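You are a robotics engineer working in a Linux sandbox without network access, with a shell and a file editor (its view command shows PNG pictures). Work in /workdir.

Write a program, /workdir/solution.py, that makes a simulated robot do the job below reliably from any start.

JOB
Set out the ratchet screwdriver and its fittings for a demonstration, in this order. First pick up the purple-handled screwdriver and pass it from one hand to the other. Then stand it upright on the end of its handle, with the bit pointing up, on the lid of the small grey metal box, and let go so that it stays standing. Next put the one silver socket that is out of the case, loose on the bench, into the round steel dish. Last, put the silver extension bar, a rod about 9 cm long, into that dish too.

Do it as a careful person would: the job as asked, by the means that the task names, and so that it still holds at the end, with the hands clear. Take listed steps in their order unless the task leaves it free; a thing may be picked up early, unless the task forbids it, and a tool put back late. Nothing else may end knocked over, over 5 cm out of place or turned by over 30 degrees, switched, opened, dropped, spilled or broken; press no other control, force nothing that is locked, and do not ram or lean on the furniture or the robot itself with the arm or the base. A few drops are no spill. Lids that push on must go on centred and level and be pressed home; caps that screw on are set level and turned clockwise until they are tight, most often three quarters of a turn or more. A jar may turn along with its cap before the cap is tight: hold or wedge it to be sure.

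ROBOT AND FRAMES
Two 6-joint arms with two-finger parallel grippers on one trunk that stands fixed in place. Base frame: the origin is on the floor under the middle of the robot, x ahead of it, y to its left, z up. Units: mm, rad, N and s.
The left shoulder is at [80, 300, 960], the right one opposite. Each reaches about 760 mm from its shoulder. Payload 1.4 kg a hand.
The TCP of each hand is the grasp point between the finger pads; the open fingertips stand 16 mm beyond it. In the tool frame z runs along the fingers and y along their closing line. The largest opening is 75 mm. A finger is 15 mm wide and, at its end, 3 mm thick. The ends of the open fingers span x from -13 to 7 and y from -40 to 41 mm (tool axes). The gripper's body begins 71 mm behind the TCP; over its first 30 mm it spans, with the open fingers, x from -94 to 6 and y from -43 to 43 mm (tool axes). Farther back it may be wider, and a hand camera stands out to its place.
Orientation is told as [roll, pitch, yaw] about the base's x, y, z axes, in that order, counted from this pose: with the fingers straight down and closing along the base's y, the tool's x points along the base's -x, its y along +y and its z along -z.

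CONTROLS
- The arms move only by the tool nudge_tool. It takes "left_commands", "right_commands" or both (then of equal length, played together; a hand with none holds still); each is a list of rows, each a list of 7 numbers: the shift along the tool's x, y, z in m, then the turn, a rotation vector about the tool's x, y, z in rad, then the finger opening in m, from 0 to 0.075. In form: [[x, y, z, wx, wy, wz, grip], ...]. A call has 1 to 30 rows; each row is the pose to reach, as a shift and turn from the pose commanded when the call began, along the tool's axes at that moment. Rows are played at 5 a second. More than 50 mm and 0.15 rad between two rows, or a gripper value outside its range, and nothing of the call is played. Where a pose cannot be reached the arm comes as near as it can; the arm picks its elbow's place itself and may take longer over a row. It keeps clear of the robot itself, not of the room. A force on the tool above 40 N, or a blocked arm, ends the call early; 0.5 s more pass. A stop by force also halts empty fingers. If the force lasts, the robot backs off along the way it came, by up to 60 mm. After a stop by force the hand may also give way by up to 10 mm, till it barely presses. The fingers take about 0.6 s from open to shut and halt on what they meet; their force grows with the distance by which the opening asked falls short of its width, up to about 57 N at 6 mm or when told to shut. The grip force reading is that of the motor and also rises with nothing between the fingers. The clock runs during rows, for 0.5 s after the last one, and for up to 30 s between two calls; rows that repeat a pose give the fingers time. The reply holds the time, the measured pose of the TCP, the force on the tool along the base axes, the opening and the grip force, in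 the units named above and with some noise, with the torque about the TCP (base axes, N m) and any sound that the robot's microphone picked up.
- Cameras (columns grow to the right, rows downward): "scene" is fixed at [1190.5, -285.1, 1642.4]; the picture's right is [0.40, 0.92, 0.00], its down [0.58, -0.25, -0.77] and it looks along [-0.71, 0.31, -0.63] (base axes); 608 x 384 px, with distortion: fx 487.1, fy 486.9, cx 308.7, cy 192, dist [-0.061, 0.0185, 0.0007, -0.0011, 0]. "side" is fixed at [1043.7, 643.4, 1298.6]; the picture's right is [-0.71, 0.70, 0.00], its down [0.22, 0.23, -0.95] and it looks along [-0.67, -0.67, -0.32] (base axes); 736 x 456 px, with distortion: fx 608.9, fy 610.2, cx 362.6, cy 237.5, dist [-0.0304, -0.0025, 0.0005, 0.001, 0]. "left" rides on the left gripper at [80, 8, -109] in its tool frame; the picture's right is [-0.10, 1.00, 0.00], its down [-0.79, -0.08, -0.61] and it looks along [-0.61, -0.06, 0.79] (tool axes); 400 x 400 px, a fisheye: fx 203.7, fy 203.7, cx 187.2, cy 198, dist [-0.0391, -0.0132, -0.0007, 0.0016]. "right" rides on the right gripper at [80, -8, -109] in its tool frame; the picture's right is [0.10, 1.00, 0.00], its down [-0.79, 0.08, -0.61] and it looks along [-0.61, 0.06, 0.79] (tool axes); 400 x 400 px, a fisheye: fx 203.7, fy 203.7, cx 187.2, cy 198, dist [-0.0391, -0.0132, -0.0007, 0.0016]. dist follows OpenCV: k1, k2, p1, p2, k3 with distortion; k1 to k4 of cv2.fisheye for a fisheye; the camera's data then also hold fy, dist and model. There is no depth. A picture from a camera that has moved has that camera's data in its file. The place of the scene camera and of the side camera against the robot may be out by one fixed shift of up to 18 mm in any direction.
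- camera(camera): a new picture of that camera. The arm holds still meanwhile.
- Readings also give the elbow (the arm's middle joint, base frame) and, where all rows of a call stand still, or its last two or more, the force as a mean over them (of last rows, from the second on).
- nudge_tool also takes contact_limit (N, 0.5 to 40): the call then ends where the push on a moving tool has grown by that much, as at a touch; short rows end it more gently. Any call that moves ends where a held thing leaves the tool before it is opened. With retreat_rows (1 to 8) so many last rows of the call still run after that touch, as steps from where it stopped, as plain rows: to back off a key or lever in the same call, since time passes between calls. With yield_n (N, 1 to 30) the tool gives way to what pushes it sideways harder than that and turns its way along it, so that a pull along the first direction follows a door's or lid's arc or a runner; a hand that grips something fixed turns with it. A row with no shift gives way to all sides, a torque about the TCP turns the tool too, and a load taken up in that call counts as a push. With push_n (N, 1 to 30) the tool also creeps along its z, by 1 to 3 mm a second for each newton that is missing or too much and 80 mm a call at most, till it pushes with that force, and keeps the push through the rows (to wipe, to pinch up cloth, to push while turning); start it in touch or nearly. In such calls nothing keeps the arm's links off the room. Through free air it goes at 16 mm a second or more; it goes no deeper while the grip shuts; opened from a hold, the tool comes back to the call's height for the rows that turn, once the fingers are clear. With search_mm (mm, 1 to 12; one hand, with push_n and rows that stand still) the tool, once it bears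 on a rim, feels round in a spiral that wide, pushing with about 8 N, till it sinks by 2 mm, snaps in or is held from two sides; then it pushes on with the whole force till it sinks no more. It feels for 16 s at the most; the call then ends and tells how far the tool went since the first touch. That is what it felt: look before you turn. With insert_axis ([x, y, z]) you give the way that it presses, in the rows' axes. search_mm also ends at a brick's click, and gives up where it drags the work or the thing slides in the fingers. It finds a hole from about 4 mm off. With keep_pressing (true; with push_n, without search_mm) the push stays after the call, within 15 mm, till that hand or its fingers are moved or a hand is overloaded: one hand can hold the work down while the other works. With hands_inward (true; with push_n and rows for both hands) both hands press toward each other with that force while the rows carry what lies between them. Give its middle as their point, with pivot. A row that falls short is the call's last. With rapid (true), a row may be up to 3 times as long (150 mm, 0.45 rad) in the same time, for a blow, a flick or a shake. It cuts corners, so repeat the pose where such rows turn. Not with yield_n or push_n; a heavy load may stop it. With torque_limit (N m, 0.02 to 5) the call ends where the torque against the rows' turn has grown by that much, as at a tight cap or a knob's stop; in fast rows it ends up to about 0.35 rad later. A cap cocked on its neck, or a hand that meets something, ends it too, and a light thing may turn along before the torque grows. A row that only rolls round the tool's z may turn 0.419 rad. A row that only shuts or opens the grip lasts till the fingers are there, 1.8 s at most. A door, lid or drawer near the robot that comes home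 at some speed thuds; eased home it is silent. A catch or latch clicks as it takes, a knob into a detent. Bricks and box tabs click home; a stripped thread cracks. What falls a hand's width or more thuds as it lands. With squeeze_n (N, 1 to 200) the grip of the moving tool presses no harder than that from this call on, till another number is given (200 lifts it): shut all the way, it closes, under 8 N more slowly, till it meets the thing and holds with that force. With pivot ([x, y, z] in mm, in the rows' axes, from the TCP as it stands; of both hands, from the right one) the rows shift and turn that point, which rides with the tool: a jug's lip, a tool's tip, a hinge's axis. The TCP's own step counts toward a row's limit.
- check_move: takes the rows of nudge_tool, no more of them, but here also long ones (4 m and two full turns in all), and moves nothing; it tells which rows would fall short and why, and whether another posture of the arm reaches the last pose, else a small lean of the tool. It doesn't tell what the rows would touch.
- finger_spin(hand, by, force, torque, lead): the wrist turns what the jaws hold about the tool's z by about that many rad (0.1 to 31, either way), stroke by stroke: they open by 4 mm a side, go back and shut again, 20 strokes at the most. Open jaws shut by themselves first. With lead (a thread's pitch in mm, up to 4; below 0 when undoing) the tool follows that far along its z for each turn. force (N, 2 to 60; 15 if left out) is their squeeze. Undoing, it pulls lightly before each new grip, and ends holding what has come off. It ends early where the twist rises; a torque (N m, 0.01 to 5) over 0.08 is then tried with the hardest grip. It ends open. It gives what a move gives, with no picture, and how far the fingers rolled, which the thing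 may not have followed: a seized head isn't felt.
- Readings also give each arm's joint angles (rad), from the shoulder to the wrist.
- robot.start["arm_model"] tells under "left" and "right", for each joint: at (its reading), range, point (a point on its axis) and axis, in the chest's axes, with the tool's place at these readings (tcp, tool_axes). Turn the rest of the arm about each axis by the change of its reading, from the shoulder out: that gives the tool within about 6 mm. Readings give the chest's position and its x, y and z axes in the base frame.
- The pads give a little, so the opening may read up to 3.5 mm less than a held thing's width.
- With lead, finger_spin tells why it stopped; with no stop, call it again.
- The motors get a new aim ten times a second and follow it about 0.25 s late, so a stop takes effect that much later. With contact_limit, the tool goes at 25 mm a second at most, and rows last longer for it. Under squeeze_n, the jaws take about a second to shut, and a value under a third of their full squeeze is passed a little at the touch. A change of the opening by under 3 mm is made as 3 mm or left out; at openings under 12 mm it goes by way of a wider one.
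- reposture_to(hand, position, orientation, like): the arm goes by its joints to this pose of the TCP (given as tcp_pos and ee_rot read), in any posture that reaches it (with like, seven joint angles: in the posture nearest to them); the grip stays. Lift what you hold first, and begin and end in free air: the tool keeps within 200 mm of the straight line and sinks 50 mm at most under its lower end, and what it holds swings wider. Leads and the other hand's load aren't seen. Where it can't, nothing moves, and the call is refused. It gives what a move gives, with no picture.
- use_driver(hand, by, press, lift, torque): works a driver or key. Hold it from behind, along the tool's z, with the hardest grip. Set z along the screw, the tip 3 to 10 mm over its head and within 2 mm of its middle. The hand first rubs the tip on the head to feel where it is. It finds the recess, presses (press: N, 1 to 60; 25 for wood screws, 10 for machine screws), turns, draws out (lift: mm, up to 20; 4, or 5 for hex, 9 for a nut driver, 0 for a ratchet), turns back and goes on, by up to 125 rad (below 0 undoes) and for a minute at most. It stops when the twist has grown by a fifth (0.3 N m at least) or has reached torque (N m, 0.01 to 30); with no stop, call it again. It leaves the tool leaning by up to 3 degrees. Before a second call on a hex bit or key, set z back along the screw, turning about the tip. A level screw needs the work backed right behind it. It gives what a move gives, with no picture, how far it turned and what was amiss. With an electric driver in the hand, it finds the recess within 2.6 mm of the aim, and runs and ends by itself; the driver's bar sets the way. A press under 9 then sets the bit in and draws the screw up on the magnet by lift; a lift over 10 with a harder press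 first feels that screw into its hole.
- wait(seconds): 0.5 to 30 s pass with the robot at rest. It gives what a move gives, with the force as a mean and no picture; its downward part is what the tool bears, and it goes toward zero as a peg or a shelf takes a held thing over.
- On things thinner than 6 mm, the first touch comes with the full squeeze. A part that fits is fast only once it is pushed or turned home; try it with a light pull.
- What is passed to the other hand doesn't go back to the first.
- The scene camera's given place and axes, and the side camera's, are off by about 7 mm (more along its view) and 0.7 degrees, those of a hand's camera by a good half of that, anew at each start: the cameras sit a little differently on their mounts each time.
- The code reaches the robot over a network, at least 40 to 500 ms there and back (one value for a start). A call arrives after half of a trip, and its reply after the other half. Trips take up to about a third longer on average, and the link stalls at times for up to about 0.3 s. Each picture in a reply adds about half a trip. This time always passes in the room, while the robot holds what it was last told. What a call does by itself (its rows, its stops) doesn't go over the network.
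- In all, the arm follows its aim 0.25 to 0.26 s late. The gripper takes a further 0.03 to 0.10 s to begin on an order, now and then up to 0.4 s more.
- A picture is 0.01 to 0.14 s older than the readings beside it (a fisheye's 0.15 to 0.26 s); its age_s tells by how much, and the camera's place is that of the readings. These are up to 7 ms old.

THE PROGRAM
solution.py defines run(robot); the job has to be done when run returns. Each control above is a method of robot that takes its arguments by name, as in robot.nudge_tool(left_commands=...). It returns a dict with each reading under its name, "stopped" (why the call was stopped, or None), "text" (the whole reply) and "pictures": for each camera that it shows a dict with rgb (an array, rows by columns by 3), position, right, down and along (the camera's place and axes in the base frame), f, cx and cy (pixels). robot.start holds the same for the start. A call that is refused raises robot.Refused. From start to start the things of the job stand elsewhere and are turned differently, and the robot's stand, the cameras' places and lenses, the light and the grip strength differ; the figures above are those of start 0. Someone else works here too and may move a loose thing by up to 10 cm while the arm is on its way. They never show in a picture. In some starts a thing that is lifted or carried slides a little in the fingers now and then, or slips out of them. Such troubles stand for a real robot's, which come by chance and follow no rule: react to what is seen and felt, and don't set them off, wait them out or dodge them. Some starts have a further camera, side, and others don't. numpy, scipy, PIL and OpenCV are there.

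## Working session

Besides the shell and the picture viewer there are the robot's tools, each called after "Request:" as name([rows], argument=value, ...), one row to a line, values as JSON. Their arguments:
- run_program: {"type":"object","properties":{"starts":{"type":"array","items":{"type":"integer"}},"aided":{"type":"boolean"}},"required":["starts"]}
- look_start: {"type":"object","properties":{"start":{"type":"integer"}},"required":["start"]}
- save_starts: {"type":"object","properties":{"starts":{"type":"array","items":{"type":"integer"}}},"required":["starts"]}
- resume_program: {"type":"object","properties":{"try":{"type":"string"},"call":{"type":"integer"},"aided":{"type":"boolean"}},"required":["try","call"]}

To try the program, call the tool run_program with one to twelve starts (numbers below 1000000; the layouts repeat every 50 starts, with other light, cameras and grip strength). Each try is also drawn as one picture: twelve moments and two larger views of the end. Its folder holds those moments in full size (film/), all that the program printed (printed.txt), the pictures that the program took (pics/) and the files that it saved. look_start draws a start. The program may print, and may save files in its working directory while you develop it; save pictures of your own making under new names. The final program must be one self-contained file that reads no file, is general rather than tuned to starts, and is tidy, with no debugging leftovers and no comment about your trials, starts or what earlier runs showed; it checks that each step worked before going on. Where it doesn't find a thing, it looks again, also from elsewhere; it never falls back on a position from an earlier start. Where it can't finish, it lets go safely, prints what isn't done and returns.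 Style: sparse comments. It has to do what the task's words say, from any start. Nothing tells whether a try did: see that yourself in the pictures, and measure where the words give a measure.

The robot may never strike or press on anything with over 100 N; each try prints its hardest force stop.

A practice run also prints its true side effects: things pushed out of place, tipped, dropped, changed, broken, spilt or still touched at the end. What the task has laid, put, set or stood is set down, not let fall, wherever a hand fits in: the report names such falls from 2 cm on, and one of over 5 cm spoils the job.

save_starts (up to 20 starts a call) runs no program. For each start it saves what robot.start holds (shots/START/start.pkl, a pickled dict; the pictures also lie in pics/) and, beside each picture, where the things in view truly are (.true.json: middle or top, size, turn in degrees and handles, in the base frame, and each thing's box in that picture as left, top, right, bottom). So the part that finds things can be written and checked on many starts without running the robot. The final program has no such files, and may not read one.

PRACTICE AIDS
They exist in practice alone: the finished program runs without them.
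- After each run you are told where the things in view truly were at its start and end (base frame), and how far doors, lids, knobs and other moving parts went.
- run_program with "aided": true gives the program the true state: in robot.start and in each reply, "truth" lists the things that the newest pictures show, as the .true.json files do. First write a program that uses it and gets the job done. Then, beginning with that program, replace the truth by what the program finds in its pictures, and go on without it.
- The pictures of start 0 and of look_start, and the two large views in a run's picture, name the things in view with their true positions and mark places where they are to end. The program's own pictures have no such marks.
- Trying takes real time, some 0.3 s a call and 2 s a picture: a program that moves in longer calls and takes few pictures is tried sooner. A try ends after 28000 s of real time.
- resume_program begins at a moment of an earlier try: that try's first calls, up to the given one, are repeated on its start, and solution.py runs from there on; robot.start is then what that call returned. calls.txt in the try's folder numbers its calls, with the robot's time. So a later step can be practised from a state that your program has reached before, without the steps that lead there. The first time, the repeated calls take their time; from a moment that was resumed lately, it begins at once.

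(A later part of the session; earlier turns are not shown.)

```bash
cd /workdir; cat src/40_world.py
```

```text
# ---------------------------------------------------------------- what is known

PLAY, DRIFT = np.radians([0.35, 0.4])
DOUBTS = {'scene eye': doubt([11, 11, 14], 0.6), 'side eye': doubt([11, 11, 14], 0.6)}
for _hand in HANDS:
    DOUBTS[_hand] = np.diag(np.radians([0.7, 1.0, 1.0, 2.2, 1.6, 2.6]) ** 2)
    DOUBTS[_hand + ' play'] = PLAY ** 2 * np.eye(6)
    DOUBTS[_hand + ' eye'] = doubt([3.5, 3.5, 4.5], 0.35)
SLOT = {name: slice(6 * i, 6 * i + 6) for i, name in enumerate([*DOUBTS, *OUTLINES])}
SLANT = dict(driver=2.5, socket=4, bar=3, dish=0.6, box=0.6, fingers=0.5)
MATCH = dict(driver=0.4, socket=0.42, bar=0.42, dish=0.5, box=0.48)


class World:
    """Kalman filter over the errors of the joints and cameras and the poses of the things."""

    def __init__(self):
        self.state = np.zeros(6 * len(SLOT))
        self.spread = np.zeros((len(self.state),) * 2)
        for name, block in DOUBTS.items():
            self.spread[SLOT[name], SLOT[name]] = block
        self.joints, self.opening, self.things, self.holder, self.merit = {}, {}, {}, {}, {}

    def read(self, reply):
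        for hand in HANDS:
            axes = Rotation.from_euler('xyz', reply[hand + '_ee_rot']).as_matrix() * [-1, 1, -1]
            q = inverse(hand, pose(reply[hand + '_tcp_pos'], axes))
            moved = np.abs(q - self.joints.get(hand, q))
            play, keep = SLOT[hand + ' play'], np.ones(len(self.state))
            keep[play] = np.exp(-moved / 0.05)
            self.state *= keep
            self.spread *= np.outer(keep, keep)
            self.spread[play, play] += np.diag(1 - keep[play] ** 2) * PLAY ** 2
            self.spread[SLOT[hand], SLOT[hand]] += np.diag(moved) * DRIFT ** 2
            self.joints[hand], self.opening[hand] = q, reply[hand + '_grip_width']

    def offset(self, hand, state=None):
        state = self.state if state is None else state
        return state[..., SLOT[hand]] + state[..., SLOT[hand + ' play']]

    def angles(self, hand):
        return self.joints[hand] + self.offset(hand)

    def tool(self, hand, state=None):
        return forward(hand, self.joints[hand] + self.offset(hand, state))

    def camera(self, view, state):
        T, error = view.stated, state[..., SLOT[view.name + ' eye']]
        if view.name in HANDS:
            T = self.tool(view.name, state) @ inv(forward(view.name, self.joints[view.name])) @ T
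        return T @ pose(error[..., :3], turn(error[..., 3:]))

    def thing(self, name, state=None):
        T = twisted(self.things[name], (self.state if state is None else state)[..., SLOT[name]])
        return self.tool(self.holder[name], state) @ T if name in self.holder else T

    def held_by(self, hand):
        return next((name for name, holder in self.holder.items() if holder == hand), None)

    def in_hand(self, name):
        return twisted(self.things[name], self.state[SLOT[name]])

    def forget(self, name):
        for record in (self.things, self.holder, self.merit):
            record.pop(name, None)
        self.state[SLOT[name]] = self.spread[SLOT[name]] = self.spread[:, SLOT[name]] = 0

    def put(self, name, T, spread):
        self.forget(name)
        self.things[name], self.spread[SLOT[name], SLOT[name]] = T, spread

    def grip(self, name, hand):
        """The pads centre the thing's axis between them."""
        T = inv(self.tool(hand)) @ self.thing(name)
        along, flat = T[:3, 3] @ T[:3, 2], unit(T[:3, 2] * [1, 0, 1])
        place = (T[:3, 3] - along * T[:3, 2]) * [1, 0, 1] + along * flat
        self.put(name, pose(place, aligning(T[:3, 2], flat) @ T[:3, :3]), doubt(0.5, 1.0))
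        self.holder[name] = hand
        self.loosen(name, 3, 4)

    def loosen(self, name, shift, degrees):
        """Allow for a slide between the pads."""
        lever = np.eye(6)
        lever[:3, 3:] = -skew(self.in_hand(name)[:3, 3])
        self.spread[SLOT[name], SLOT[name]] += lever @ doubt([shift, 0, shift], [0, degrees, 0]) @ lever.T

    def expect(self, view, name, where):
        """The pose at which something should appear, its change with the state, and its spread."""
        states = self.state + np.vstack([0 * self.state, 1e-4 * np.eye(len(self.state))])
        cameras = self.camera(view, states)
        view.camera = cameras[0]
        T = cameras[0] @ inv(cameras) @ where(states)
        turns = Rotation.from_matrix(T[1:, :3, :3] @ T[0, :3, :3].T).as_rotvec()
        change = np.c_[T[1:, :3, 3] - T[0, :3, 3], turns].T / 1e-4
        return T[0], change, change @ self.spread @ change.T + fit_noise(view, name, T[0])

    def measure(self, view, name, where, start=None, limit=12):
        prior, change, spread = self.expect(view, name, where)
        T, information, match = view.fit(OUTLINES.get(name, fingers_outline), prior, spread,
                                         prior if start is None else start, limit)
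        gain = self.spread @ change.T @ inv(spread)
        self.state += gain @ twist_to(prior, T)
        self.spread -= gain @ (spread - inv(inv(spread) + information)) @ gain.T
        return match

    def calibrate(self, view):
        trial = copy.deepcopy(self)
        view.cover([])
        if trial.measure(view, 'fingers', lambda state: trial.tool(view.name, state)) > 0.5:
            vars(self).update(vars(trial))

    def screen(self, view, name, T=None):
        """Mask the arms and the other things: those that may hide the thing at T, or for a search all of them."""
        view.camera = self.camera(view, self.state)
        groups = [(centres, radii + (1.5 if hand == view.name else 18 if T is None else 4)) for hand in HANDS
                  for centres, radii in arm_balls(hand, self.angles(hand), self.opening[hand])]
        things = [(apply(self.thing(other), points), np.full(len(points), 5.0))
                  for other in self.things if other != name for points in skin(other)]
        if T is None:
            return view.cover(groups + things)
        own = apply(T, np.vstack(skin(name)))
        groups += [group for group in things if group[0][:, 2].max() > own[:, 2].mean()]
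        depth = np.linalg.norm(own - view.eye, axis=1).mean()
        view.cover([group for group in groups if np.linalg.norm(group[0] - view.eye, axis=1).min() < depth])

    def attempt(self, view, name, start=None):
        """A copy of the world with the thing fitted, where it is expected or from another start."""
        trial = copy.deepcopy(self)

        def where(state):
            return trial.thing(name, state)

        if start is not None:
            if name in self.things:
                prior, _, spread = self.expect(view, name, where)
                start = pose(start[:3, 3], nearest_axes(name, start, prior))
                away = twist_to(prior, start)
            if name not in self.things or away @ inv(spread + doubt(3, 3)) @ away > 16:
                trial.put(name, start, doubt([30, 30, 0.6], [0.4, 0.4, 20]))
        self.screen(view, name, trial.thing(name) if start is None else start)
        return trial.measure(view, name, where, start, 24 if start is None else 9), trial

    def locate(self, view, name, search):
        """Refine the thing's pose from a picture, or find it anew on the bench; tell how well it matched."""
        view.camera = self.camera(view, self.state)
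        match, best, area, leader = 0.0, None, AREA, MATCH[name] + 0.2
        if name in self.things:
            match, best = self.attempt(view, name)
            if match > MATCH[name]:
                area, leader = np.clip(self.thing(name)[:2, 3] + [[-170], [170]], *AREA), match + 0.4
            elif view.trace(OUTLINES[name], self.thing(name))[4] < 0.7:
                leader = max(leader, self.merit.get(name, 0) + 0.05)
        if name in self.holder:
            slid = copy.deepcopy(self)
            slid.loosen(name, 9, 12)
            rival, trial = slid.attempt(view, name)
            if rival > max(match + 0.05, MATCH[name] + 0.08):
                match, best = rival, trial
        elif search:
            self.screen(view, name)
            for mark, start in view.scan(name, area):
                rival, trial = self.attempt(view, name, start)
                merit = rival + 0.4 * mark - 0.08 * (name == 'socket' and start[2, 2] < 0.5)
                merit -= 0.3 * (1 - view.trace(OUTLINES[name], start)[4])
                if rival > MATCH[name] and merit > leader:
                    leader, match, best = merit, rival, trial
                    best.merit[name] = merit
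        if match <= MATCH[name]:
            return 0.0
        vars(self).update(vars(best))
        return match

    def register(self, view):
        """Guess afresh how a hand is turned: so that the things' colours fall inside their outlines in its picture."""
        hand, slot, rng = view.name, SLOT[view.name], np.random.default_rng(0)
        self.state[slot] = self.spread[slot] = self.spread[:, slot] = 0
        view.camera = self.camera(view, self.state)
        view.cover(arm_balls(hand, self.angles(hand), self.opening[hand]))
        prior = DOUBTS[hand]
        best, scatter = np.zeros((1, 6)), 2 * prior
        for count, width in ((5000, 4), (1500, 3), (800, 2), (800, 2)):
            states = np.tile(self.state, (count, 1))
            states[:, slot] = rng.multivariate_normal(best[0], scatter, count)
            moves = view.camera @ inv(self.camera(view, states))
            score = sum(view.contrast(name, self.thing(name), moves, width) for name in self.things)
            score -= 0.006 * (states[:, slot] ** 2 / np.diag(prior)).sum(1)
            best = states[np.argsort(-score)[:25], slot]
            scatter = np.cov(best.T) + 0.1 * scatter
        nudged = forward(hand, self.angles(hand) + 1e-4 * np.eye(6))
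        axes = np.array([twist_to(self.tool(hand), T)[3:] for T in nudged]).T / 1e-4
        gain = prior @ axes.T @ inv(axes @ prior @ axes.T + np.radians(1) ** 2 * np.eye(3)) @ axes
        self.state[slot], self.spread[slot, slot] = gain @ best[0], prior - gain @ prior


def fit_noise(view, name, T):
    """What a fit may be out by, however sharp the edges: most of all in depth and in slant."""
    arm = T[:3, 2] * (65 if name == 'driver' else 0)
    sight = T[:3, 3] + arm - view.eye
    along = np.outer(unit(sight), unit(sight))
    noise, lever = doubt(0.4, 0.2), np.eye(6)
    noise[:3, :3] += sight @ sight * (0.012 ** 2 * along + (0.6 / view.lens['f']) ** 2 * (np.eye(3) - along))
    noise[3:, 3:] += np.radians(SLANT[name]) ** 2 * (np.eye(3) - along)
    lever[:3, 3:] = skew(arm)
    return lever @ noise @ lever.T


def nearest_axes(name, T, reference):
    """Of the axes that show the thing as T does, those nearest to the reference's."""
    if name == 'box':
        return T[:3, :3] @ about(Z, np.pi * (T[:3, 0] @ reference[:3, 0] < 0))
    axis = T[:3, 2] * (-1 if name == 'socket' and T[:3, 2] @ reference[:3, 2] < 0 else 1)
    return aligning(reference[:3, 2], axis) @ reference[:3, :3]
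```

```bash
cd /workdir; cat src/50_plan.py
```

```text
# ---------------------------------------------------------------- planning

SPOTS = [(0, 0), (-26, -10), (-26, 10), (26, -10), (26, 10)]
STRIDE = np.array([520, 480, 380, 230, 190, 110])
OPENING = dict(driver=WIDE, socket=40, bar=32)
LETTING_GO, RESTS = dict(socket=31, bar=24), dict(socket=12.5, bar=6)
PAD = dict(driver=np.zeros(3), socket=np.array([0, 0, 9.0]), bar=np.array([3, 0, 14.0]))
# A grasp is: place along the thing's axis, angle round it, lean toward its far end, and a sign for which end that is.
# For each use: the usual grasp and the bounds.
GRASPS = {use: np.array(rows, float) for use, rows in dict(
    offer=[(39, 0, 0.5, 1), (37, -0.05, 0.4, 1), (41, 0.05, 0.8, 1)],
    stand=[(78, 0, -0.06, 1), (76, -0.05, -0.1, 1), (79, 0.05, 0.04, 1)],
    driver=[(76, 0, 0.35, 1), (72, -0.05, 0, -1), (80, 0.05, 0.8, 1)],
    socket=[(0, 0, 0.75, 1), (0, -0.05, 0, -1), (0, 0.05, 0.9, 1)],
    bar=[(29, 0, 0.8, 1), (0, -0.05, 0, -1), (32, 0.05, 0.92, 1)]).items()}


def spare(world, hand, q, opening, near=None, lift=0.0):
    """Room in mm, for each set of joint angles: from the limits, the bench, each thing and the other arm.

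    Less room is asked around the thing named near, and what is held counts as raised by lift."""
    groups, load = arm_balls(hand, q, opening), world.held_by(hand)
    tool = forward(hand, q)
    centres, radii = np.concatenate([c for c, _ in groups], 1), np.concatenate([r for _, r in groups])
    radii = radii + np.minimum(1.5 + 0.05 * np.linalg.norm(centres - tool[:, None, :3, 3], axis=-1), 13)
    if load:
        points = apply(tool @ world.in_hand(load), np.vstack(skin(load))) + lift * Z
        centres, radii = np.concatenate([points, centres], 1), np.c_[np.full(points.shape[:2], 3.0), radii]
    tips = np.linalg.norm(centres - tool[:, None, :3, 3], axis=-1) < 20 + opening / 2
    above = (centres[..., 2] - BENCH - radii + 6 * tips)[:, :-len(groups[-1][1])]
    room = [150 * np.minimum(q - LOWEST, HIGHEST - q).min(1), above.min(1)]
    for name in world.things:
        if name != load:
            T = world.thing(name)
            extra = 12 * (name == 'driver' and name != near and T[2, 2] > 0.7) - (name == near)
            room.append((distance(name, T, centres) - radii).min(1) - extra)
    other = OTHER[hand]
    if other in world.joints:
        balls, sizes = map(np.concatenate, zip(*arm_balls(other, world.angles(other), world.opening[other])))
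        gaps = cdist(centres.reshape(-1, 3), balls)
        gaps -= sizes
        room.append((gaps.min(1).reshape(radii.shape) - radii).min(1))
    return np.stack(room, 1)


def strain(world, hand, poses, opening, near=None, lift=0.0, comfort=6.0):
    """Cost of passing through these tool poses: under 100 if all can be reached with room to spare."""
    q = [inverse(hand, T) for T in poses]
    excess = np.max([np.maximum(LOWEST - angles, angles - HIGHEST).max(1) for angles in q], 0)
    cost, within = 1000 + 3000 * excess, excess < 0
    if within.any():
        room = np.min([spare(world, hand, angles[within], opening, near, lift) for angles in q], 0)
        cost[within] = 8 * (np.clip(1 - room / comfort, 0, 1) ** 2).sum(1)
        cost[within] += (room.min(1) < 0) * (100 + 10 * np.minimum(-room.min(1), 80))
    return cost


def cheapest(cost, low, high, count=1200):
    """Random search that narrows in on the cheapest choice within the bounds."""
    rng = np.random.default_rng(0)
    low, high = np.array(low, float), np.array(high, float)
    tries = rng.uniform(low, high, (count, len(low)))
    values = cost(tries)
    for _ in range(9):
        order = np.argsort(values)[:24]
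        a, b, c = (tries[order[rng.integers(24, size=count // 8)]] for _ in range(3))
        fresh = np.clip(a + 0.6 * (b - c) + rng.normal(0, 0.015, a.shape) * (high - low), low, high)
        tries, values = np.vstack([tries[order], fresh]), np.r_[values[order], cost(fresh)]
    return tries[values.argmin()], values.min()


def route(world, hand, goal, opening, near=None):
    """Joint waypoints to the goal that keep well clear of everything."""
    start, rng = world.angles(hand), np.random.default_rng(0)
    ends = spare(world, hand, np.array([start, goal]), opening, near)
    wanted = np.r_[0, 45, np.full(ends.shape[1] - 2, 20)]

    def length(a, b):
        return np.linalg.norm((a - b) * STRIDE, axis=-1)

    def clear(a, b, slack):
        q = np.linspace(a, b, 3 + int(length(a, b) / 14))
        asked = np.minimum(*(room + 0.12 * length(q, end)[:, None] for room, end in zip(ends, (start, goal))))
        return (spare(world, hand, q, opening, near) > np.minimum(asked - 2, wanted) - slack).all()

    for slack in (0, 8):
        if clear(start, goal, slack):
            return [goal]
        ways = [[end] + [via for via in end + rng.normal(size=(90, 6)) * rng.uniform(0.05, 0.45, (90, 1))
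                         if clear(end, via, slack)] for end in (start, goal)]
        pairs = sorted(((a, b) for a in ways[0] for b in ways[1]),
                       key=lambda p: length(start, p[0]) + length(*p) + length(p[1], goal))
        for a, b in pairs[:40] + pairs[40::max(len(pairs) // 250, 1)]:
            if clear(a, b, slack):
                return [a, b, goal]
    raise Trouble(f'the {hand} arm has no clear way')


def radial(axis, toward, around, lean):
    """Tool axes for gripping across an axis, coming in along toward, turned round the axis by around."""
    return squared(axis, toward) @ about(Z, around) @ about(Y, np.pi / 2 - lean)


def grasp(name, T, choice):
    along, around, lean, sign = np.moveaxis(choice, -1, 0)
    if np.abs(T[..., 2, 2]).max() > 0.7:
        axes, point = radial(Z, X, around, lean - np.pi / 2), T[..., :3, 3] + 5 * Z
    else:
        axis = T[..., :3, 2] * np.where(sign > 0, 1, -1)[..., None]
        axes = radial(axis, -Z, around, lean)
        point = T[..., :3, 3] + along[..., None] * (T[..., :3, 2] if name == 'driver' else -axis)
    tool = pose(point - axes @ PAD[name], axes)
    tips = np.stack(grid((-6, 7), (-1, 1), [16.3]), 1) * [1, OPENING[name] / 2 + 3, 1]
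    return shifted(tool, np.maximum(BENCH + 1.3 - apply(tool, tips)[..., 2].min(-1), 0)[..., None] * Z)


def backed(T, height):
    """The tool drawn up and a little back from a pose."""
    return shifted(T, height * (Z - 0.4 * T[..., :3, 2] * [1, 1, 0]))


def plan_grasp(world, hand, name, use=None):
    T, (usual, low, high) = world.thing(name), GRASPS.get(use, GRASPS[name])
    if abs(T[2, 2]) > 0.7:
        low, high = [0, -np.pi, 0, 1], [0, np.pi, 0.95, 1]

    def cost(choice):
        tool = grasp(name, T, choice)
        habit = np.abs(choice - usual) @ [0.15, 0, 14, 0] + 300 * tool[:, 2, 1] ** 2 + 1.5 * inverse(hand, tool)[:, 4] ** 2
        return habit + strain(world, hand, [backed(tool, h) for h in (0, 25, 60)], OPENING[name], name)

    return cheapest(cost, low, high)


def holding(world, hand, name, tool):
    """The world as it will be once the thing is taken from this tool pose."""
    after = copy.deepcopy(world)
    after.put(name, inv(tool) @ world.thing(name), doubt(1, 1))
    after.holder[name] = hand
    return after


def over_dish(world, name, choice):
    """Tool pose for letting go, and the held thing's surface there."""
    yaw, pitch, roll, dx, dy, height = np.moveaxis(choice, -1, 0)
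    tool = facing(np.zeros(3), yaw, pitch, roll)
    points = apply(tool @ world.in_hand(name), np.vstack(skin(name)))
    middle, dish = points.mean(-2), world.thing('dish')[:3, 3]
    step = np.stack([dish[0] + dx - middle[..., 0], dish[1] + dy - middle[..., 1],
                     DISH_FLOOR + height - points[..., 2].min(-1)], -1)
    return shifted(tool, step), points + step[..., None, :]


def plan_release(world, hand, name):
    """Where in the dish the thing can be let go lowest; the cost is mostly its fall in mm."""
    dish, held = world.thing('dish')[:2, 3], world.in_hand(name)
    heading = bearing(hand, dish)

    def cost(choice):
        tool, points = over_dish(world, name, choice)
        T = tool @ held
        fall = np.maximum(T[:, 2, 3] - DISH_FLOOR - RESTS[name], choice[:, 5])
        habit = fall + 3 * choice[:, 2] ** 2 + 1.5 * np.abs(inverse(hand, tool)[:, 5] - world.joints[hand][5])
        if name == 'socket':
            habit += 10 * np.maximum(np.linalg.norm(points[..., :2] - dish, axis=-1).max(1) - 64, 0)
            habit += 0.15 * np.maximum(38 - np.abs((T[:, :2, 3] - dish) @ [-np.sin(heading), np.cos(heading)]), 0)
        else:
            line = T[:, None, :2, 3] + unit(T[:, None, :2, 2]) * np.linspace(-45, 45, 13)[:, None]
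            habit += 2 * np.maximum(np.linalg.norm(line - dish, axis=-1).max(1) + 0.25 * fall - 61, 0)
            if 'socket' in world.things:
                habit += 0.6 * np.maximum(28 - np.linalg.norm(line - world.thing('socket')[:2, 3], axis=-1).min(1), 0)
        return habit + 0.6 * strain(world, hand, [backed(tool, h) for h in (0, 20, 45)], LETTING_GO[name], 'dish', 8, 4)

    return cheapest(cost, [heading - 1.2, 0.2, -1.2, -55, -55, 0], [heading + 1.2, 1.4, 1.2, 55, 55, 36], 4000)


def plan_stow(world, name):
    """The hand that should take the thing, and whether it should put it in the dish itself."""
    options = []
    for hand in HANDS:
        apart = alone(world, hand)
        choice, cost = plan_grasp(apart, hand, name)
        if cost < 100:
            after = holding(apart, hand, name, grasp(name, world.thing(name), choice))
            options.append((cost + plan_release(after, hand, name)[1], hand, True))
            near, far = (np.linalg.norm(world.thing('dish')[:3, 3] - BASES[h]) for h in (OTHER[hand], hand))
            if near < far:
                options.append((cost + 22 + np.clip(0.35 * (near - 660), 0, 60), hand, False))
    return min(options, default=(1000, None, False))


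def alone(world, hand):
    """The world without the other arm, which can make way."""
    apart = copy.deepcopy(world)
    del apart.joints[OTHER[hand]]
    return apart


def on_bench(world, name, choice):
    """Tool pose that lays the held thing at a spot, turned as wanted, and the thing's pose there."""
    x, y, yaw = np.moveaxis(choice, -1, 0)
    held, hand = world.in_hand(name), world.holder[name]
    down = -world.tool(hand)[2, :3]
    if abs(held[:3, 2] @ down) > 0.7 and name == 'socket':
        own = pose(held[:3, 3], squared(-np.sign(held[:3, 2] @ down) * held[:3, 2], Z))
        rest = pose(np.stack([x, y, 0 * x + BENCH + 12.5], -1), about(Z, yaw))
    else:
        own = pose(held[:3, 3], squared(held[:3, 2], Z))
        rest = lying(x, y, *dict(driver=(BENCH + 15, yaw, 0.03), bar=(BENCH + 5.8, yaw, -0.03), socket=(BENCH + 9, yaw))[name])
    return shifted(rest @ inv(own), 0.7 * Z), rest


def crowding(world, points, wanted):
    return sum(np.maximum(wanted - distance(name, world.thing(name), points).min(1), 0) for name in world.things)


def plan_relay(world, hand, name, taker, use):
    """A free spot on the bench where the taker gets a good hold of the thing."""
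    later = alone(world, taker)
    later.forget(name)

    def cost(choice):
        tool, rest = on_bench(world, name, choice)
        usual = GRASPS.get(use, GRASPS[name])[0] + choice[:, 2:] * [0, rest[0, 2, 2] > 0.7, 0, 0]
        hold, points = grasp(name, rest, usual), apply(rest, np.vstack(skin(name)))
        edge = np.maximum(420 - points[..., 0].min(1), 0) + np.maximum(points[..., 0].max(1) - 690, 0)
        return (crowding(later, points, 45) + edge + 0.01 * np.linalg.norm(tool[:, :3, 3] - world.tool(hand)[:3, 3], axis=1)
                + strain(world, hand, [tool, backed(tool, 60)], OPENING[name], None, 12, 12)
                + strain(later, taker, [hold, backed(hold, 60)], OPENING[name], None, 0, 12))

    return cheapest(cost, [400, -420, -np.pi], [640, 420, np.pi], 3200)


def plumb(world, foot, yaw):
    """Tool pose that holds the screwdriver upright with its butt at foot."""
    held = world.in_hand('driver')
    return pose(foot, about(Z, yaw)) @ inv(pose(held[:3, 3], squared(held[:3, 2], Z)))


def lid_point(world, spot):
    return apply(world.thing('box'), np.r_[spot, LID - BENCH][None])[0]


def plan_spots(world):
    """Places on the lid, best first: its middle, unless the screwdriver would hinder the rest of the job there."""
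    def hindrance(spot=None):
        after = copy.deepcopy(world)
        after.forget('driver')
        if spot:
            after.put('driver', pose(lid_point(world, spot)), doubt(1, 1))
        return sum(plan_stow(after, name)[0] for name in ('socket', 'bar') if name in world.things)

    middle = hindrance(SPOTS[0])
    if middle < hindrance() + 12:
        return SPOTS
    return sorted(SPOTS, key=lambda spot: hindrance(spot) + 10 if any(spot) else middle)


def withdrawn(tool):
    return shifted(tool @ pose(-50 * Z), 35 * Z)


def plan_stand(world, spots):
    """The first of the spots that the taker can reach with the screwdriver upright, and its bearing there."""
    for spot in spots:
        def cost(choice):
            tool = plumb(world, lid_point(world, spot), choice[:, 0])
            poses = [tool, shifted(tool, 40 * Z), withdrawn(tool)]
            return strain(world, TAKER, poses, WIDE, 'box', 12, 15) + 4 * (choice[:, 0] + 0.5) ** 2

        (yaw,), value = cheapest(cost, [-2], [2], 200)
        if value < 100:
            break
    return (spot, yaw), value


def second_hold(world, tool, choice):
    """The taker's tool pose on the handle, across from the giver's."""
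    along, around, lean = np.moveaxis(choice, -1, 0)
    T = tool @ world.in_hand('driver')
    axes = radial(T[..., :3, 2], -tool[..., :3, 2], around, lean)
    return pose(T[..., :3, 3] + along[..., None] * T[..., :3, 2], axes)


def plan_offer(world):
    """The giver's tool pose that offers the screwdriver level and low over free bench."""
    held, apart, later = world.in_hand('driver'), alone(world, GIVER), alone(world, TAKER)
    own = pose(held[:3, 3], squared(held[:3, 2], Z))
    later.forget('driver')

    def offer(choice):
        x, y, z, yaw, slope, swing = np.moveaxis(choice, -1, 0)[:6]
        return lying(x, y, z, yaw, slope) @ pose(np.zeros(3), about(Z, swing)) @ inv(own)

    def cost(choice):
        tool = offer(choice)
        hold = second_hold(world, tool, GRASPS['stand'][0, :3] + choice[:, 6:] * [0, 1, 0])
        shadow = apply(tool @ held, np.arange(0, 221, 20)[:, None] * Z) * [1, 1, 0] + (BENCH + 10) * Z
        habit = np.abs(choice - [440, 0, 965, 0, 0.1, 1.0, 1.1]) @ [0.05, 0.02, 0.15, 5, 10, 8, 8]
        return (habit + 0.12 * crowding(later, shadow, 55)
                + strain(apart, GIVER, [tool, tool @ pose(-80 * Z)], WIDE, None, 0, 25)
                + strain(later, TAKER, [hold, hold @ pose(-80 * Z)], WIDE, None, 0, 25))

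    choice, value = cheapest(cost, [390, -200, 955, -0.5, 0, 0.6, 0.6], [500, 150, 1040, 0.5, 0.7, 1.3, 1.3], 2400)
    return offer(choice), value


def plan_take(world):
    usual, low, high = GRASPS['stand'][:, :3]

    def cost(choice):
        hold = second_hold(world, world.tool(GIVER), choice)
        habit = np.abs(choice - usual - [0, 1.1, 0]) @ [0.6, 5, 50]
        return habit + sum(strain(world, TAKER, [hold @ pose(-back * Z)], opening, 'driver', 0, 12)
                           for back, opening in ((80, WIDE), (0, WIDE), (0, 42))) / 2

    return cheapest(cost, low + [0, 0.3, 0], high + [3, 1.4, 0], 400)


def plan_view(world, hand, target, heading, span, slope):
    """A tool pose whose camera sees the target on about that heading and slope, from about that far."""
    def tool(choice):
        yaw, pitch, dip, far = np.moveaxis(choice, -1, 0)
        sight = about(Z, yaw) @ about(Y, dip) @ X
        return facing(target - far[..., None] * sight, yaw, pitch) @ pose([-80, 0, 109])

    def cost(choice):
        rise = np.pi / 2 - choice[:, 1] - choice[:, 2]
        habit = 30 * (choice[:, 0] - heading) ** 2 + 0.08 * np.abs(choice[:, 3] - span) + 60 * (rise - 0.3) ** 2
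        return habit + 10 * (choice[:, 2] - slope) ** 2 + strain(world, hand, [tool(choice)], WIDE, None, 0, 35)

    choice, value = cheapest(cost, [heading - 1, 0.2, slope - 0.3, span - 30], [heading + 1, 1.5, slope + 0.6, span + 160], 600)
    return tool(choice), value
```

```bash
cd /workdir; cat src/60_rig.py src/70_job.py
```

```text
# ---------------------------------------------------------------- moving and looking

WIDTHS = dict(driver=(25, 36), socket=(13.5, 27), bar=(5.5, 13.5))


class Rig:
    def __init__(self, robot):
        self.robot, self.world = robot, World()
        self.world.read(robot.start)
        self.fixed = [name for name in robot.start['pictures'] if name not in HANDS]
        self.aim = {hand: forward(hand, self.world.joints[hand]) for hand in HANDS}
        self.lag = {hand: np.zeros(6) for hand in HANDS}
        self.jaws, self.gape = dict.fromkeys(HANDS, WIDE), dict.fromkeys(HANDS, WIDE)
        self.upset = set()
        self.reply = robot.start

    def note(self, hand, reply):
        self.reply = reply
        self.world.read(reply)
        halted = reply['stopped'] or ('out of reach' in reply['text'] and 'out of reach')
        for arm in HANDS:
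            if reply['stopped'] or (halted and arm == hand):
                self.aim[arm] = forward(arm, self.world.joints[arm])
                self.upset.add(arm)
            self.lag[arm] = np.clip(inverse(arm, self.aim[arm]) - self.world.joints[arm], -0.09, 0.09)
        for name, holder in list(self.world.holder.items()):
            if self.jaws[holder] == 0 and self.world.opening[holder] < WIDTHS[name][0] - 2:
                self.world.forget(name)
                raise Trouble(f'the {name} has left the {holder} hand')
        if halted:
            raise Trouble(f'the {hand} arm was halted: {halted}')

    def play(self, hand, poses):
        poses = np.concatenate([poses, poses[-1:], poses[-1:]])
        for batch in np.array_split(poses, np.ceil(len(poses) / 30)):
            steps = inv(self.aim[hand]) @ batch
            rows = np.c_[steps[:, :3, 3] / 1000, Rotation.from_matrix(steps[:, :3, :3]).as_rotvec(),
                         np.full(len(batch), self.jaws[hand] / 1000)]
            reply = self.robot.nudge_tool(**{hand + '_commands': rows.tolist()})
            self.aim[hand] = batch[-1]
            self.note(hand, reply)

    def command(self, hand, angles):
        """The joint angles to ask for, so that the arm truly comes to rest at these."""
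        asked = angles - self.world.offset(hand) + self.lag[hand]
        return np.clip(asked, LOWEST - [0.06, 0.06, 0.2, 0.06, 0.06, 0.08], HIGHEST + 0.06)

    def travel(self, hand, tool, near=None):
        """Go to a tool pose round whatever is in the way."""
        way = route(self.world, hand, inverse(hand, tool), self.world.opening[hand], near)
        stops = [inverse(hand, self.aim[hand])] + [self.command(hand, q) for q in way]
        fine = forward(hand, np.vstack([np.linspace(a, b, 200) for a, b in zip(stops, stops[1:])]))
        steps = inv(fine[:-1]) @ fine[1:]
        effort = np.maximum(np.linalg.norm(steps[:, :3, 3], axis=1) / 30,
                            Rotation.from_matrix(steps[:, :3, :3]).magnitude() / 0.1).cumsum()
        share = np.linspace(0, 1, 3 + int(1.25 * effort[-1]))[1:]
        share -= 0.25 * np.sin(2 * np.pi * share) / (2 * np.pi)
        self.play(hand, fine[1:][np.searchsorted(effort, share * effort[-1]).clip(max=len(effort) - 1)])

    def slide(self, hand, tool, step=14, within=np.inf, tries=4):
        """Go straight to a tool pose, and correct until it is reached within so many mm."""
        for _ in range(tries):
            twist = twist_to(self.aim[hand], forward(hand, self.command(hand, inverse(hand, tool))))
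            count = 1 + int(max(np.linalg.norm(twist[:3]) / step, np.linalg.norm(twist[3:]) / 0.07))
            self.play(hand, twisted(self.aim[hand], np.linspace(0, twist, count + 1)[1:]))
            if apart_by(self.world.tool(hand), tool) < within:
                return

    def lower(self, hand, tool):
        """Go down to a tool pose and never back up, since the joints' friction makes that jerky."""
        for _ in range(3):
            self.slide(hand, tool, 5)
            if self.world.tool(hand)[2, 3] < tool[2, 3] + 1.5:
                return

    def clasp(self, hand, opening):
        self.jaws[hand], self.gape[hand] = opening, opening or self.gape[hand]
        self.play(hand, self.aim[hand][None])

    def realign(self, hand):
        """Make the robot's commanded pose the known one again; the hand must be in free air."""
        T = self.aim[hand]
        self.upset.discard(hand)
        angles = Rotation.from_matrix(T[:3, :3] * [-1, 1, -1]).as_euler('xyz')
        try:
            reply = self.robot.reposture_to(hand=hand, position=T[:3, 3].tolist(), orientation=angles.tolist(),
                                            like=list(self.reply[hand + '_joint angles']))
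        except self.robot.Refused:
            return
        self.note(hand, reply)

    def look(self, camera, names, search=(), picture=None, afresh=False):
        """Take a picture and tell which of these things it shows; those in search may be anywhere."""
        world = self.world
        view = View(camera, picture or self.robot.camera(camera=camera)['pictures'][camera])
        if not view.usable:
            return set()
        if camera in HANDS and world.opening[camera] > WIDE - 1:
            world.calibrate(view)
        if afresh and len(world.things) > 1:
            world.register(view)
        return {name for name in OUTLINES if name in names and (name in search or name in world.things)
                and world.locate(view, name, name in search)}


def apart_by(A, B):
    twist = twist_to(A, B)
    return max(np.linalg.norm(twist[:3]), 100 * np.linalg.norm(twist[3:]))


# ---------------------------------------------------------------- the job

PARK = {hand: facing([330, 330 * SIDE[hand], 1090], -0.35 * SIDE[hand], 0.6) for hand in HANDS}
SURVEY = [(470, 150), (620, 130), (470, 400), (650, 350), (480, -30), (400, 560)]


class Job(Rig):
    def __init__(self, robot):
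        super().__init__(robot)
        self.use = None  # what the thing in hand is grasped for
        self.passed = False
        self.spots = None
        self.misses = dict.fromkeys(OUTLINES, 0)
        for camera, picture in robot.start['pictures'].items():
            self.look(camera, OUTLINES if camera in self.fixed else (), OUTLINES, picture)

    def begin(self):
        for hand in HANDS:
            tool = self.world.tool(hand)
            self.slide(hand, shifted(tool, [-8, 0, max(1015 - tool[2, 3], 0)]), 25)
        self.take_stock()
        for name in OUTLINES:
            if name not in self.world.things:
                self.find(name)

    def take_stock(self):
        for hand in HANDS:
            self.park(hand)
        for camera in self.fixed:
            self.look(camera, OUTLINES, OUTLINES)
        for hand in HANDS:
            self.look(hand, OUTLINES, OUTLINES, afresh=True)

    def park(self, hand):
        if apart_by(self.world.tool(hand), PARK[hand]) > 25:
            self.travel(hand, PARK[hand])
        if hand in self.upset:
            self.realign(hand)

    def glance(self, name, cameras):
        return any([name in self.look(camera, {'box', 'dish', name}, {name}) for camera in cameras])

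    def find(self, name):
        """Look for a thing from afar, then from one place over the bench after another."""
        if self.glance(name, self.fixed):
            return
        self.world.merit.pop(name, None)
        free = [hand for hand in HANDS if not self.world.held_by(hand)]
        for hand in free:
            self.park(hand)
        if self.glance(name, free + self.fixed):
            return
        for x, y in SURVEY:
            for hand in free:
                target = np.array([x, y * SIDE[hand], BENCH])
                tool, cost = plan_view(self.world, hand, target, bearing(hand, target), 260, 0.8)
                if cost < 100:
                    self.travel(hand, tool)
                    seen = name in self.look(hand, OUTLINES, {name})
                    self.park(hand)
                    if seen:
                        return
        if name not in self.world.things:
            raise Trouble(f'the {name} is not to be found')

    def confirm(self, name, *groups):
        """Make sure that a thing is where it was, with one group of cameras after another till it is seen."""
        world = self.world
        before = world.thing(name)
        seen = any(any([name in self.look(camera, OUTLINES, {name}) for camera in group]) for group in groups)
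        if not seen and self.misses[name] < 3:
            self.misses[name] += 1
            raise Trouble(f'the {name} is not seen where it was')
        after = world.thing(name)
        if np.linalg.norm(after[:3, 3] - before[:3, 3]) > 18 or abs(after[:3, 2] @ before[:3, 2]) < 0.96:
            raise Trouble(f'the {name} is seen to lie elsewhere')

    def feasible(self, plan, what):
        """The plan's choice; without one, the thing in hand is to be laid down and taken anew."""
        choice, cost = plan
        if cost >= 100:
            self.use = None
            raise Trouble(f'there is no room to {what}')
        return choice

    def pick(self, hand, name, use):
        world = self.world
        self.park(OTHER[hand])
        self.clasp(hand, OPENING[name])
        choice = self.feasible(plan_grasp(world, hand, name, use), f'take the {name}')
        axis = world.thing(name)[:3, 2]

        def hold(height):
            T = world.thing(name)
            return backed(grasp(name, T, choice * [1, 1, 1, T[:3, 2] @ axis]), height)

        self.travel(hand, hold(60), name)
        self.confirm(name, [hand], self.fixed, [OTHER[hand]])
        self.slide(hand, hold(42), within=4)
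        for height, within in ((26, 2.5), (9, 2)):
            self.slide(hand, hold(height), 10, within)
            self.confirm(name, [hand], self.fixed, [OTHER[hand]])
        self.slide(hand, hold(0), 6, 1.3, 3)
        self.seize(hand, name, use)
        self.slide(hand, backed(world.tool(hand), 60), within=8)
        self.feel(hand, name)

    def seize(self, hand, name, use):
        self.clasp(hand, 0)
        if not WIDTHS[name][0] < self.world.opening[hand] < WIDTHS[name][1]:
            self.clasp(hand, OPENING[name])
            raise Trouble(f'the {hand} hand has missed the {name}')
        self.world.grip(name, hand)
        self.use = use

    def feel(self, hand, name):
        """See how the thing sits in the fingers now."""
        self.world.loosen(name, 3, 5)
        return name in self.look(hand, OUTLINES)

    def release(self, hand, name, opening, rest):
        self.world.put(name, rest, doubt(3, 3))
        self.clasp(hand, opening)

    def relay(self, hand, name, taker, use):
        """Lay the thing down where the taker can get at it."""
        world = self.world
        self.park(OTHER[hand])
        choice = self.feasible(plan_relay(world, hand, name, taker, use), f'lay the {name} down')
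        self.travel(hand, backed(on_bench(world, name, choice)[0], 60))
        self.feel(hand, name)
        tool, rest = on_bench(world, name, choice)
        self.slide(hand, backed(tool, 20), within=3)
        self.lower(hand, tool)
        self.release(hand, name, OPENING[name], rest)
        self.slide(hand, backed(world.tool(hand), 60))
        self.look(hand, OUTLINES, {name})

    def hand_over(self):
        world = self.world
        self.park(TAKER)
        self.clasp(TAKER, WIDE)
        offer = self.feasible(plan_offer(world), 'offer the screwdriver')
        self.travel(GIVER, offer)
        self.slide(GIVER, offer, within=4)
        self.feel(GIVER, 'driver')

        def hold(back):
            choice = self.feasible(plan_take(world), 'take over the screwdriver')
            return second_hold(world, world.tool(GIVER), choice) @ pose(-back * Z)

        self.travel(TAKER, hold(80), 'driver')
        for back, step, within in ((40, 12, 2.5), (0, 12, 2.5), (0, 6, 1.5)):
            if 'driver' not in self.look(TAKER, OUTLINES) and back:
                raise Trouble('the second hand does not see the screwdriver')
            self.slide(TAKER, hold(back), step, within)
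        self.seize(TAKER, 'driver', 'stand')
        self.clasp(GIVER, 46)
        self.passed = True
        self.slide(GIVER, world.tool(GIVER) @ pose(-80 * Z))
        self.clasp(GIVER, WIDE)
        self.slide(TAKER, shifted(world.tool(TAKER), 15 * Z), within=6)
        self.feel(TAKER, 'driver')

    def stand(self):
        world = self.world
        self.park(GIVER)
        self.find('box')
        spot, yaw = self.feasible(plan_stand(world, self.spots), 'stand the screwdriver')

        def upright(height):
            return plumb(world, lid_point(world, spot) + height * Z, yaw)

        self.travel(TAKER, upright(45), 'box')
        self.slide(TAKER, upright(35), within=4)
        self.feel(TAKER, 'driver')
        for angle, height in ((1.0, 20), (2.1, 10), (1.57, 4)):
            tool, cost = plan_view(world, GIVER, lid_point(world, spot) + 90 * Z, yaw + angle, 240, 0.3)
            if cost < 100:
                self.travel(GIVER, tool)
            self.confirm('box', [GIVER], self.fixed, [TAKER])
            self.slide(TAKER, upright(height), 6, 1.2)
        world.loosen('driver', 2, 3)
        if not any('driver' in self.look(hand, OUTLINES) for hand in (GIVER, TAKER)):
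            raise Trouble('the screwdriver is not seen over the box')
        self.slide(TAKER, upright(3), 3, 0.8)
        self.slide(TAKER, upright(-1), 1.5)
        for _ in range(3):
            self.slide(TAKER, plumb(world, world.thing('driver')[:3, 3], yaw), 2, 0.7, 3)
            self.look(GIVER, OUTLINES)
            T = world.thing('driver')
            if np.hypot(*T[:2, 2]) < np.radians(1.5) and T[2, 3] < LID + 4:
                break
            self.slide(TAKER, upright(0), 2)
        else:
            raise Trouble('the screwdriver does not come to stand upright')
        self.release(TAKER, 'driver', WIDE, pose([*T[:2, 3], LID], aligning(T[:3, 2], Z) @ T[:3, :3]))
        self.slide(TAKER, withdrawn(world.tool(TAKER)), 8)
        if not self.glance('driver', HANDS) and not self.glance('driver', self.fixed):
            world.forget('driver')

    def standing(self):
        world = self.world
        if 'driver' in world.holder or 'driver' not in world.things:
            return False
        T = world.thing('driver')
        return T[2, 2] > 0.98 and distance('box', world.thing('box'), T[:3, 3] - 15 * Z) < 0

    def set_driver(self):
        world = self.world
        self.spots = self.spots or plan_spots(world)
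        for _ in range(10):
            hand, use = (TAKER, 'stand') if self.passed else (GIVER, 'offer')
            if 'driver' not in world.holder:
                self.find('driver')
                if self.standing():
                    return
                if plan_grasp(alone(world, hand), hand, 'driver', use)[1] >= 100:
                    costs = {h: plan_grasp(alone(world, h), h, 'driver', None)[1] + 60 * (h != hand) for h in HANDS}
                    hand, use = min(costs, key=costs.get), None
                self.pick(hand, 'driver', use)
            elif self.use == 'offer':
                self.hand_over()
            elif self.use == 'stand':
                self.stand()
                if self.standing():
                    return
            else:
                self.relay(world.holder['driver'], 'driver', hand, use)
        raise Trouble('the screwdriver cannot be taken the right way')

    def deliver(self, hand, name):
        world = self.world
        self.park(OTHER[hand])
        self.find('dish')
        choice = self.feasible(plan_release(world, hand, name), 'reach the dish')
        self.travel(hand, backed(over_dish(world, name, choice)[0], 50), 'dish')
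        world.loosen(name, 3, 5)
        self.confirm('dish', [*self.fixed, OTHER[hand], hand])
        choice = self.feasible(plan_release(world, hand, name), 'reach the dish')
        self.travel(hand, backed(over_dish(world, name, choice)[0], 30), 'dish')
        self.slide(hand, backed(over_dish(world, name, choice)[0], 18), 10, 4)
        self.look(hand, OUTLINES)
        self.lower(hand, over_dish(world, name, choice)[0])
        rest = world.thing(name)
        rest[2, 3] = DISH_FLOOR + RESTS[name]
        self.release(hand, name, LETTING_GO[name], rest)
        self.slide(hand, backed(world.tool(hand), 60), 10)
        if name in self.look(hand, OUTLINES, {name}) and not self.stowed(name):
            self.park(hand)
            if name not in self.look(hand, OUTLINES):
                world.put(name, rest, doubt(3, 3))

    def stowed(self, name):
        world = self.world
        if name in world.holder or name not in world.things:
            return False
        return np.linalg.norm(world.thing(name)[:2, 3] - world.thing('dish')[:2, 3]) < 66

    def stow(self, name):
        world = self.world
        for _ in range(8):
            hand = world.holder.get(name)
            if self.stowed(name):
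                return
            if hand and self.use == 'dish':
                self.deliver(hand, name)
            elif hand:
                self.relay(hand, name, OTHER[hand], None)
            else:
                self.find(name)
                cost, hand, direct = plan_stow(world, name)
                if not hand:
                    world.forget(name)
                    raise Trouble(f'neither hand can get at the {name}')
                self.pick(hand, name, 'dish' if direct else None)
        raise Trouble(f'the {name} does not get into the dish')

    def clear(self):
        """Draw the empty hands back from whatever they are at, and park them."""
        world = self.world
        for hand in HANDS:
            tool = world.tool(hand)
            if world.held_by(hand) or apart_by(tool, PARK[hand]) < 25:
                continue
            self.clasp(hand, self.gape[hand])
            ways = [backed(tool, 55), withdrawn(tool), tool @ pose(-70 * Z)]
            paths = [twisted(tool, np.linspace(0, twist_to(tool, way), 4)[1:, None]) for way in ways]
            costs = [sum(strain(world, hand, [T], world.opening[hand])[0] for T in path) for path in paths]
            if min(costs) < 1000:
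                self.slide(hand, ways[np.argmin(costs)])
        for hand in HANDS:
            if not world.held_by(hand):
                self.park(hand)

    def finish(self):
        """Check with the hands clear that the screwdriver still stands."""
        self.clear()
        if not self.glance('driver', [*HANDS, *self.fixed]):
            self.world.forget('driver')
        if not self.standing():
            self.set_driver()
            self.clear()

    def abandon(self):
        for name, hand in list(self.world.holder.items()):
            self.relay(hand, name, hand, None)
        self.clear()

    def persist(self, step, *arguments):
        """Try a step until it works, and tell whether it did."""
        for attempt in range(8):
            try:
                if attempt:
                    self.clear()
                if attempt in (3, 6) and not self.world.holder:
                    self.take_stock()
                step(*arguments)
                return True
            except (Trouble, self.robot.Refused) as trouble:
                print(f'Trouble: {trouble}.')
        return False


def run(robot):
    job = Job(robot)
    steps = [('finding the things', job.begin),
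             ('passing the screwdriver and standing it on the box', job.set_driver),
             ('putting the socket in the dish', job.stow, 'socket'),
             ('putting the extension bar in the dish', job.stow, 'bar'),
             ('leaving the screwdriver standing with the hands clear', job.finish)]
    while steps and job.persist(*steps[0][1:]):
        steps.pop(0)
    if steps:
        job.persist(job.abandon)
        print('Not done: ' + '; '.join(step[0] for step in steps) + '.')
    else:
        print('Done.')
```

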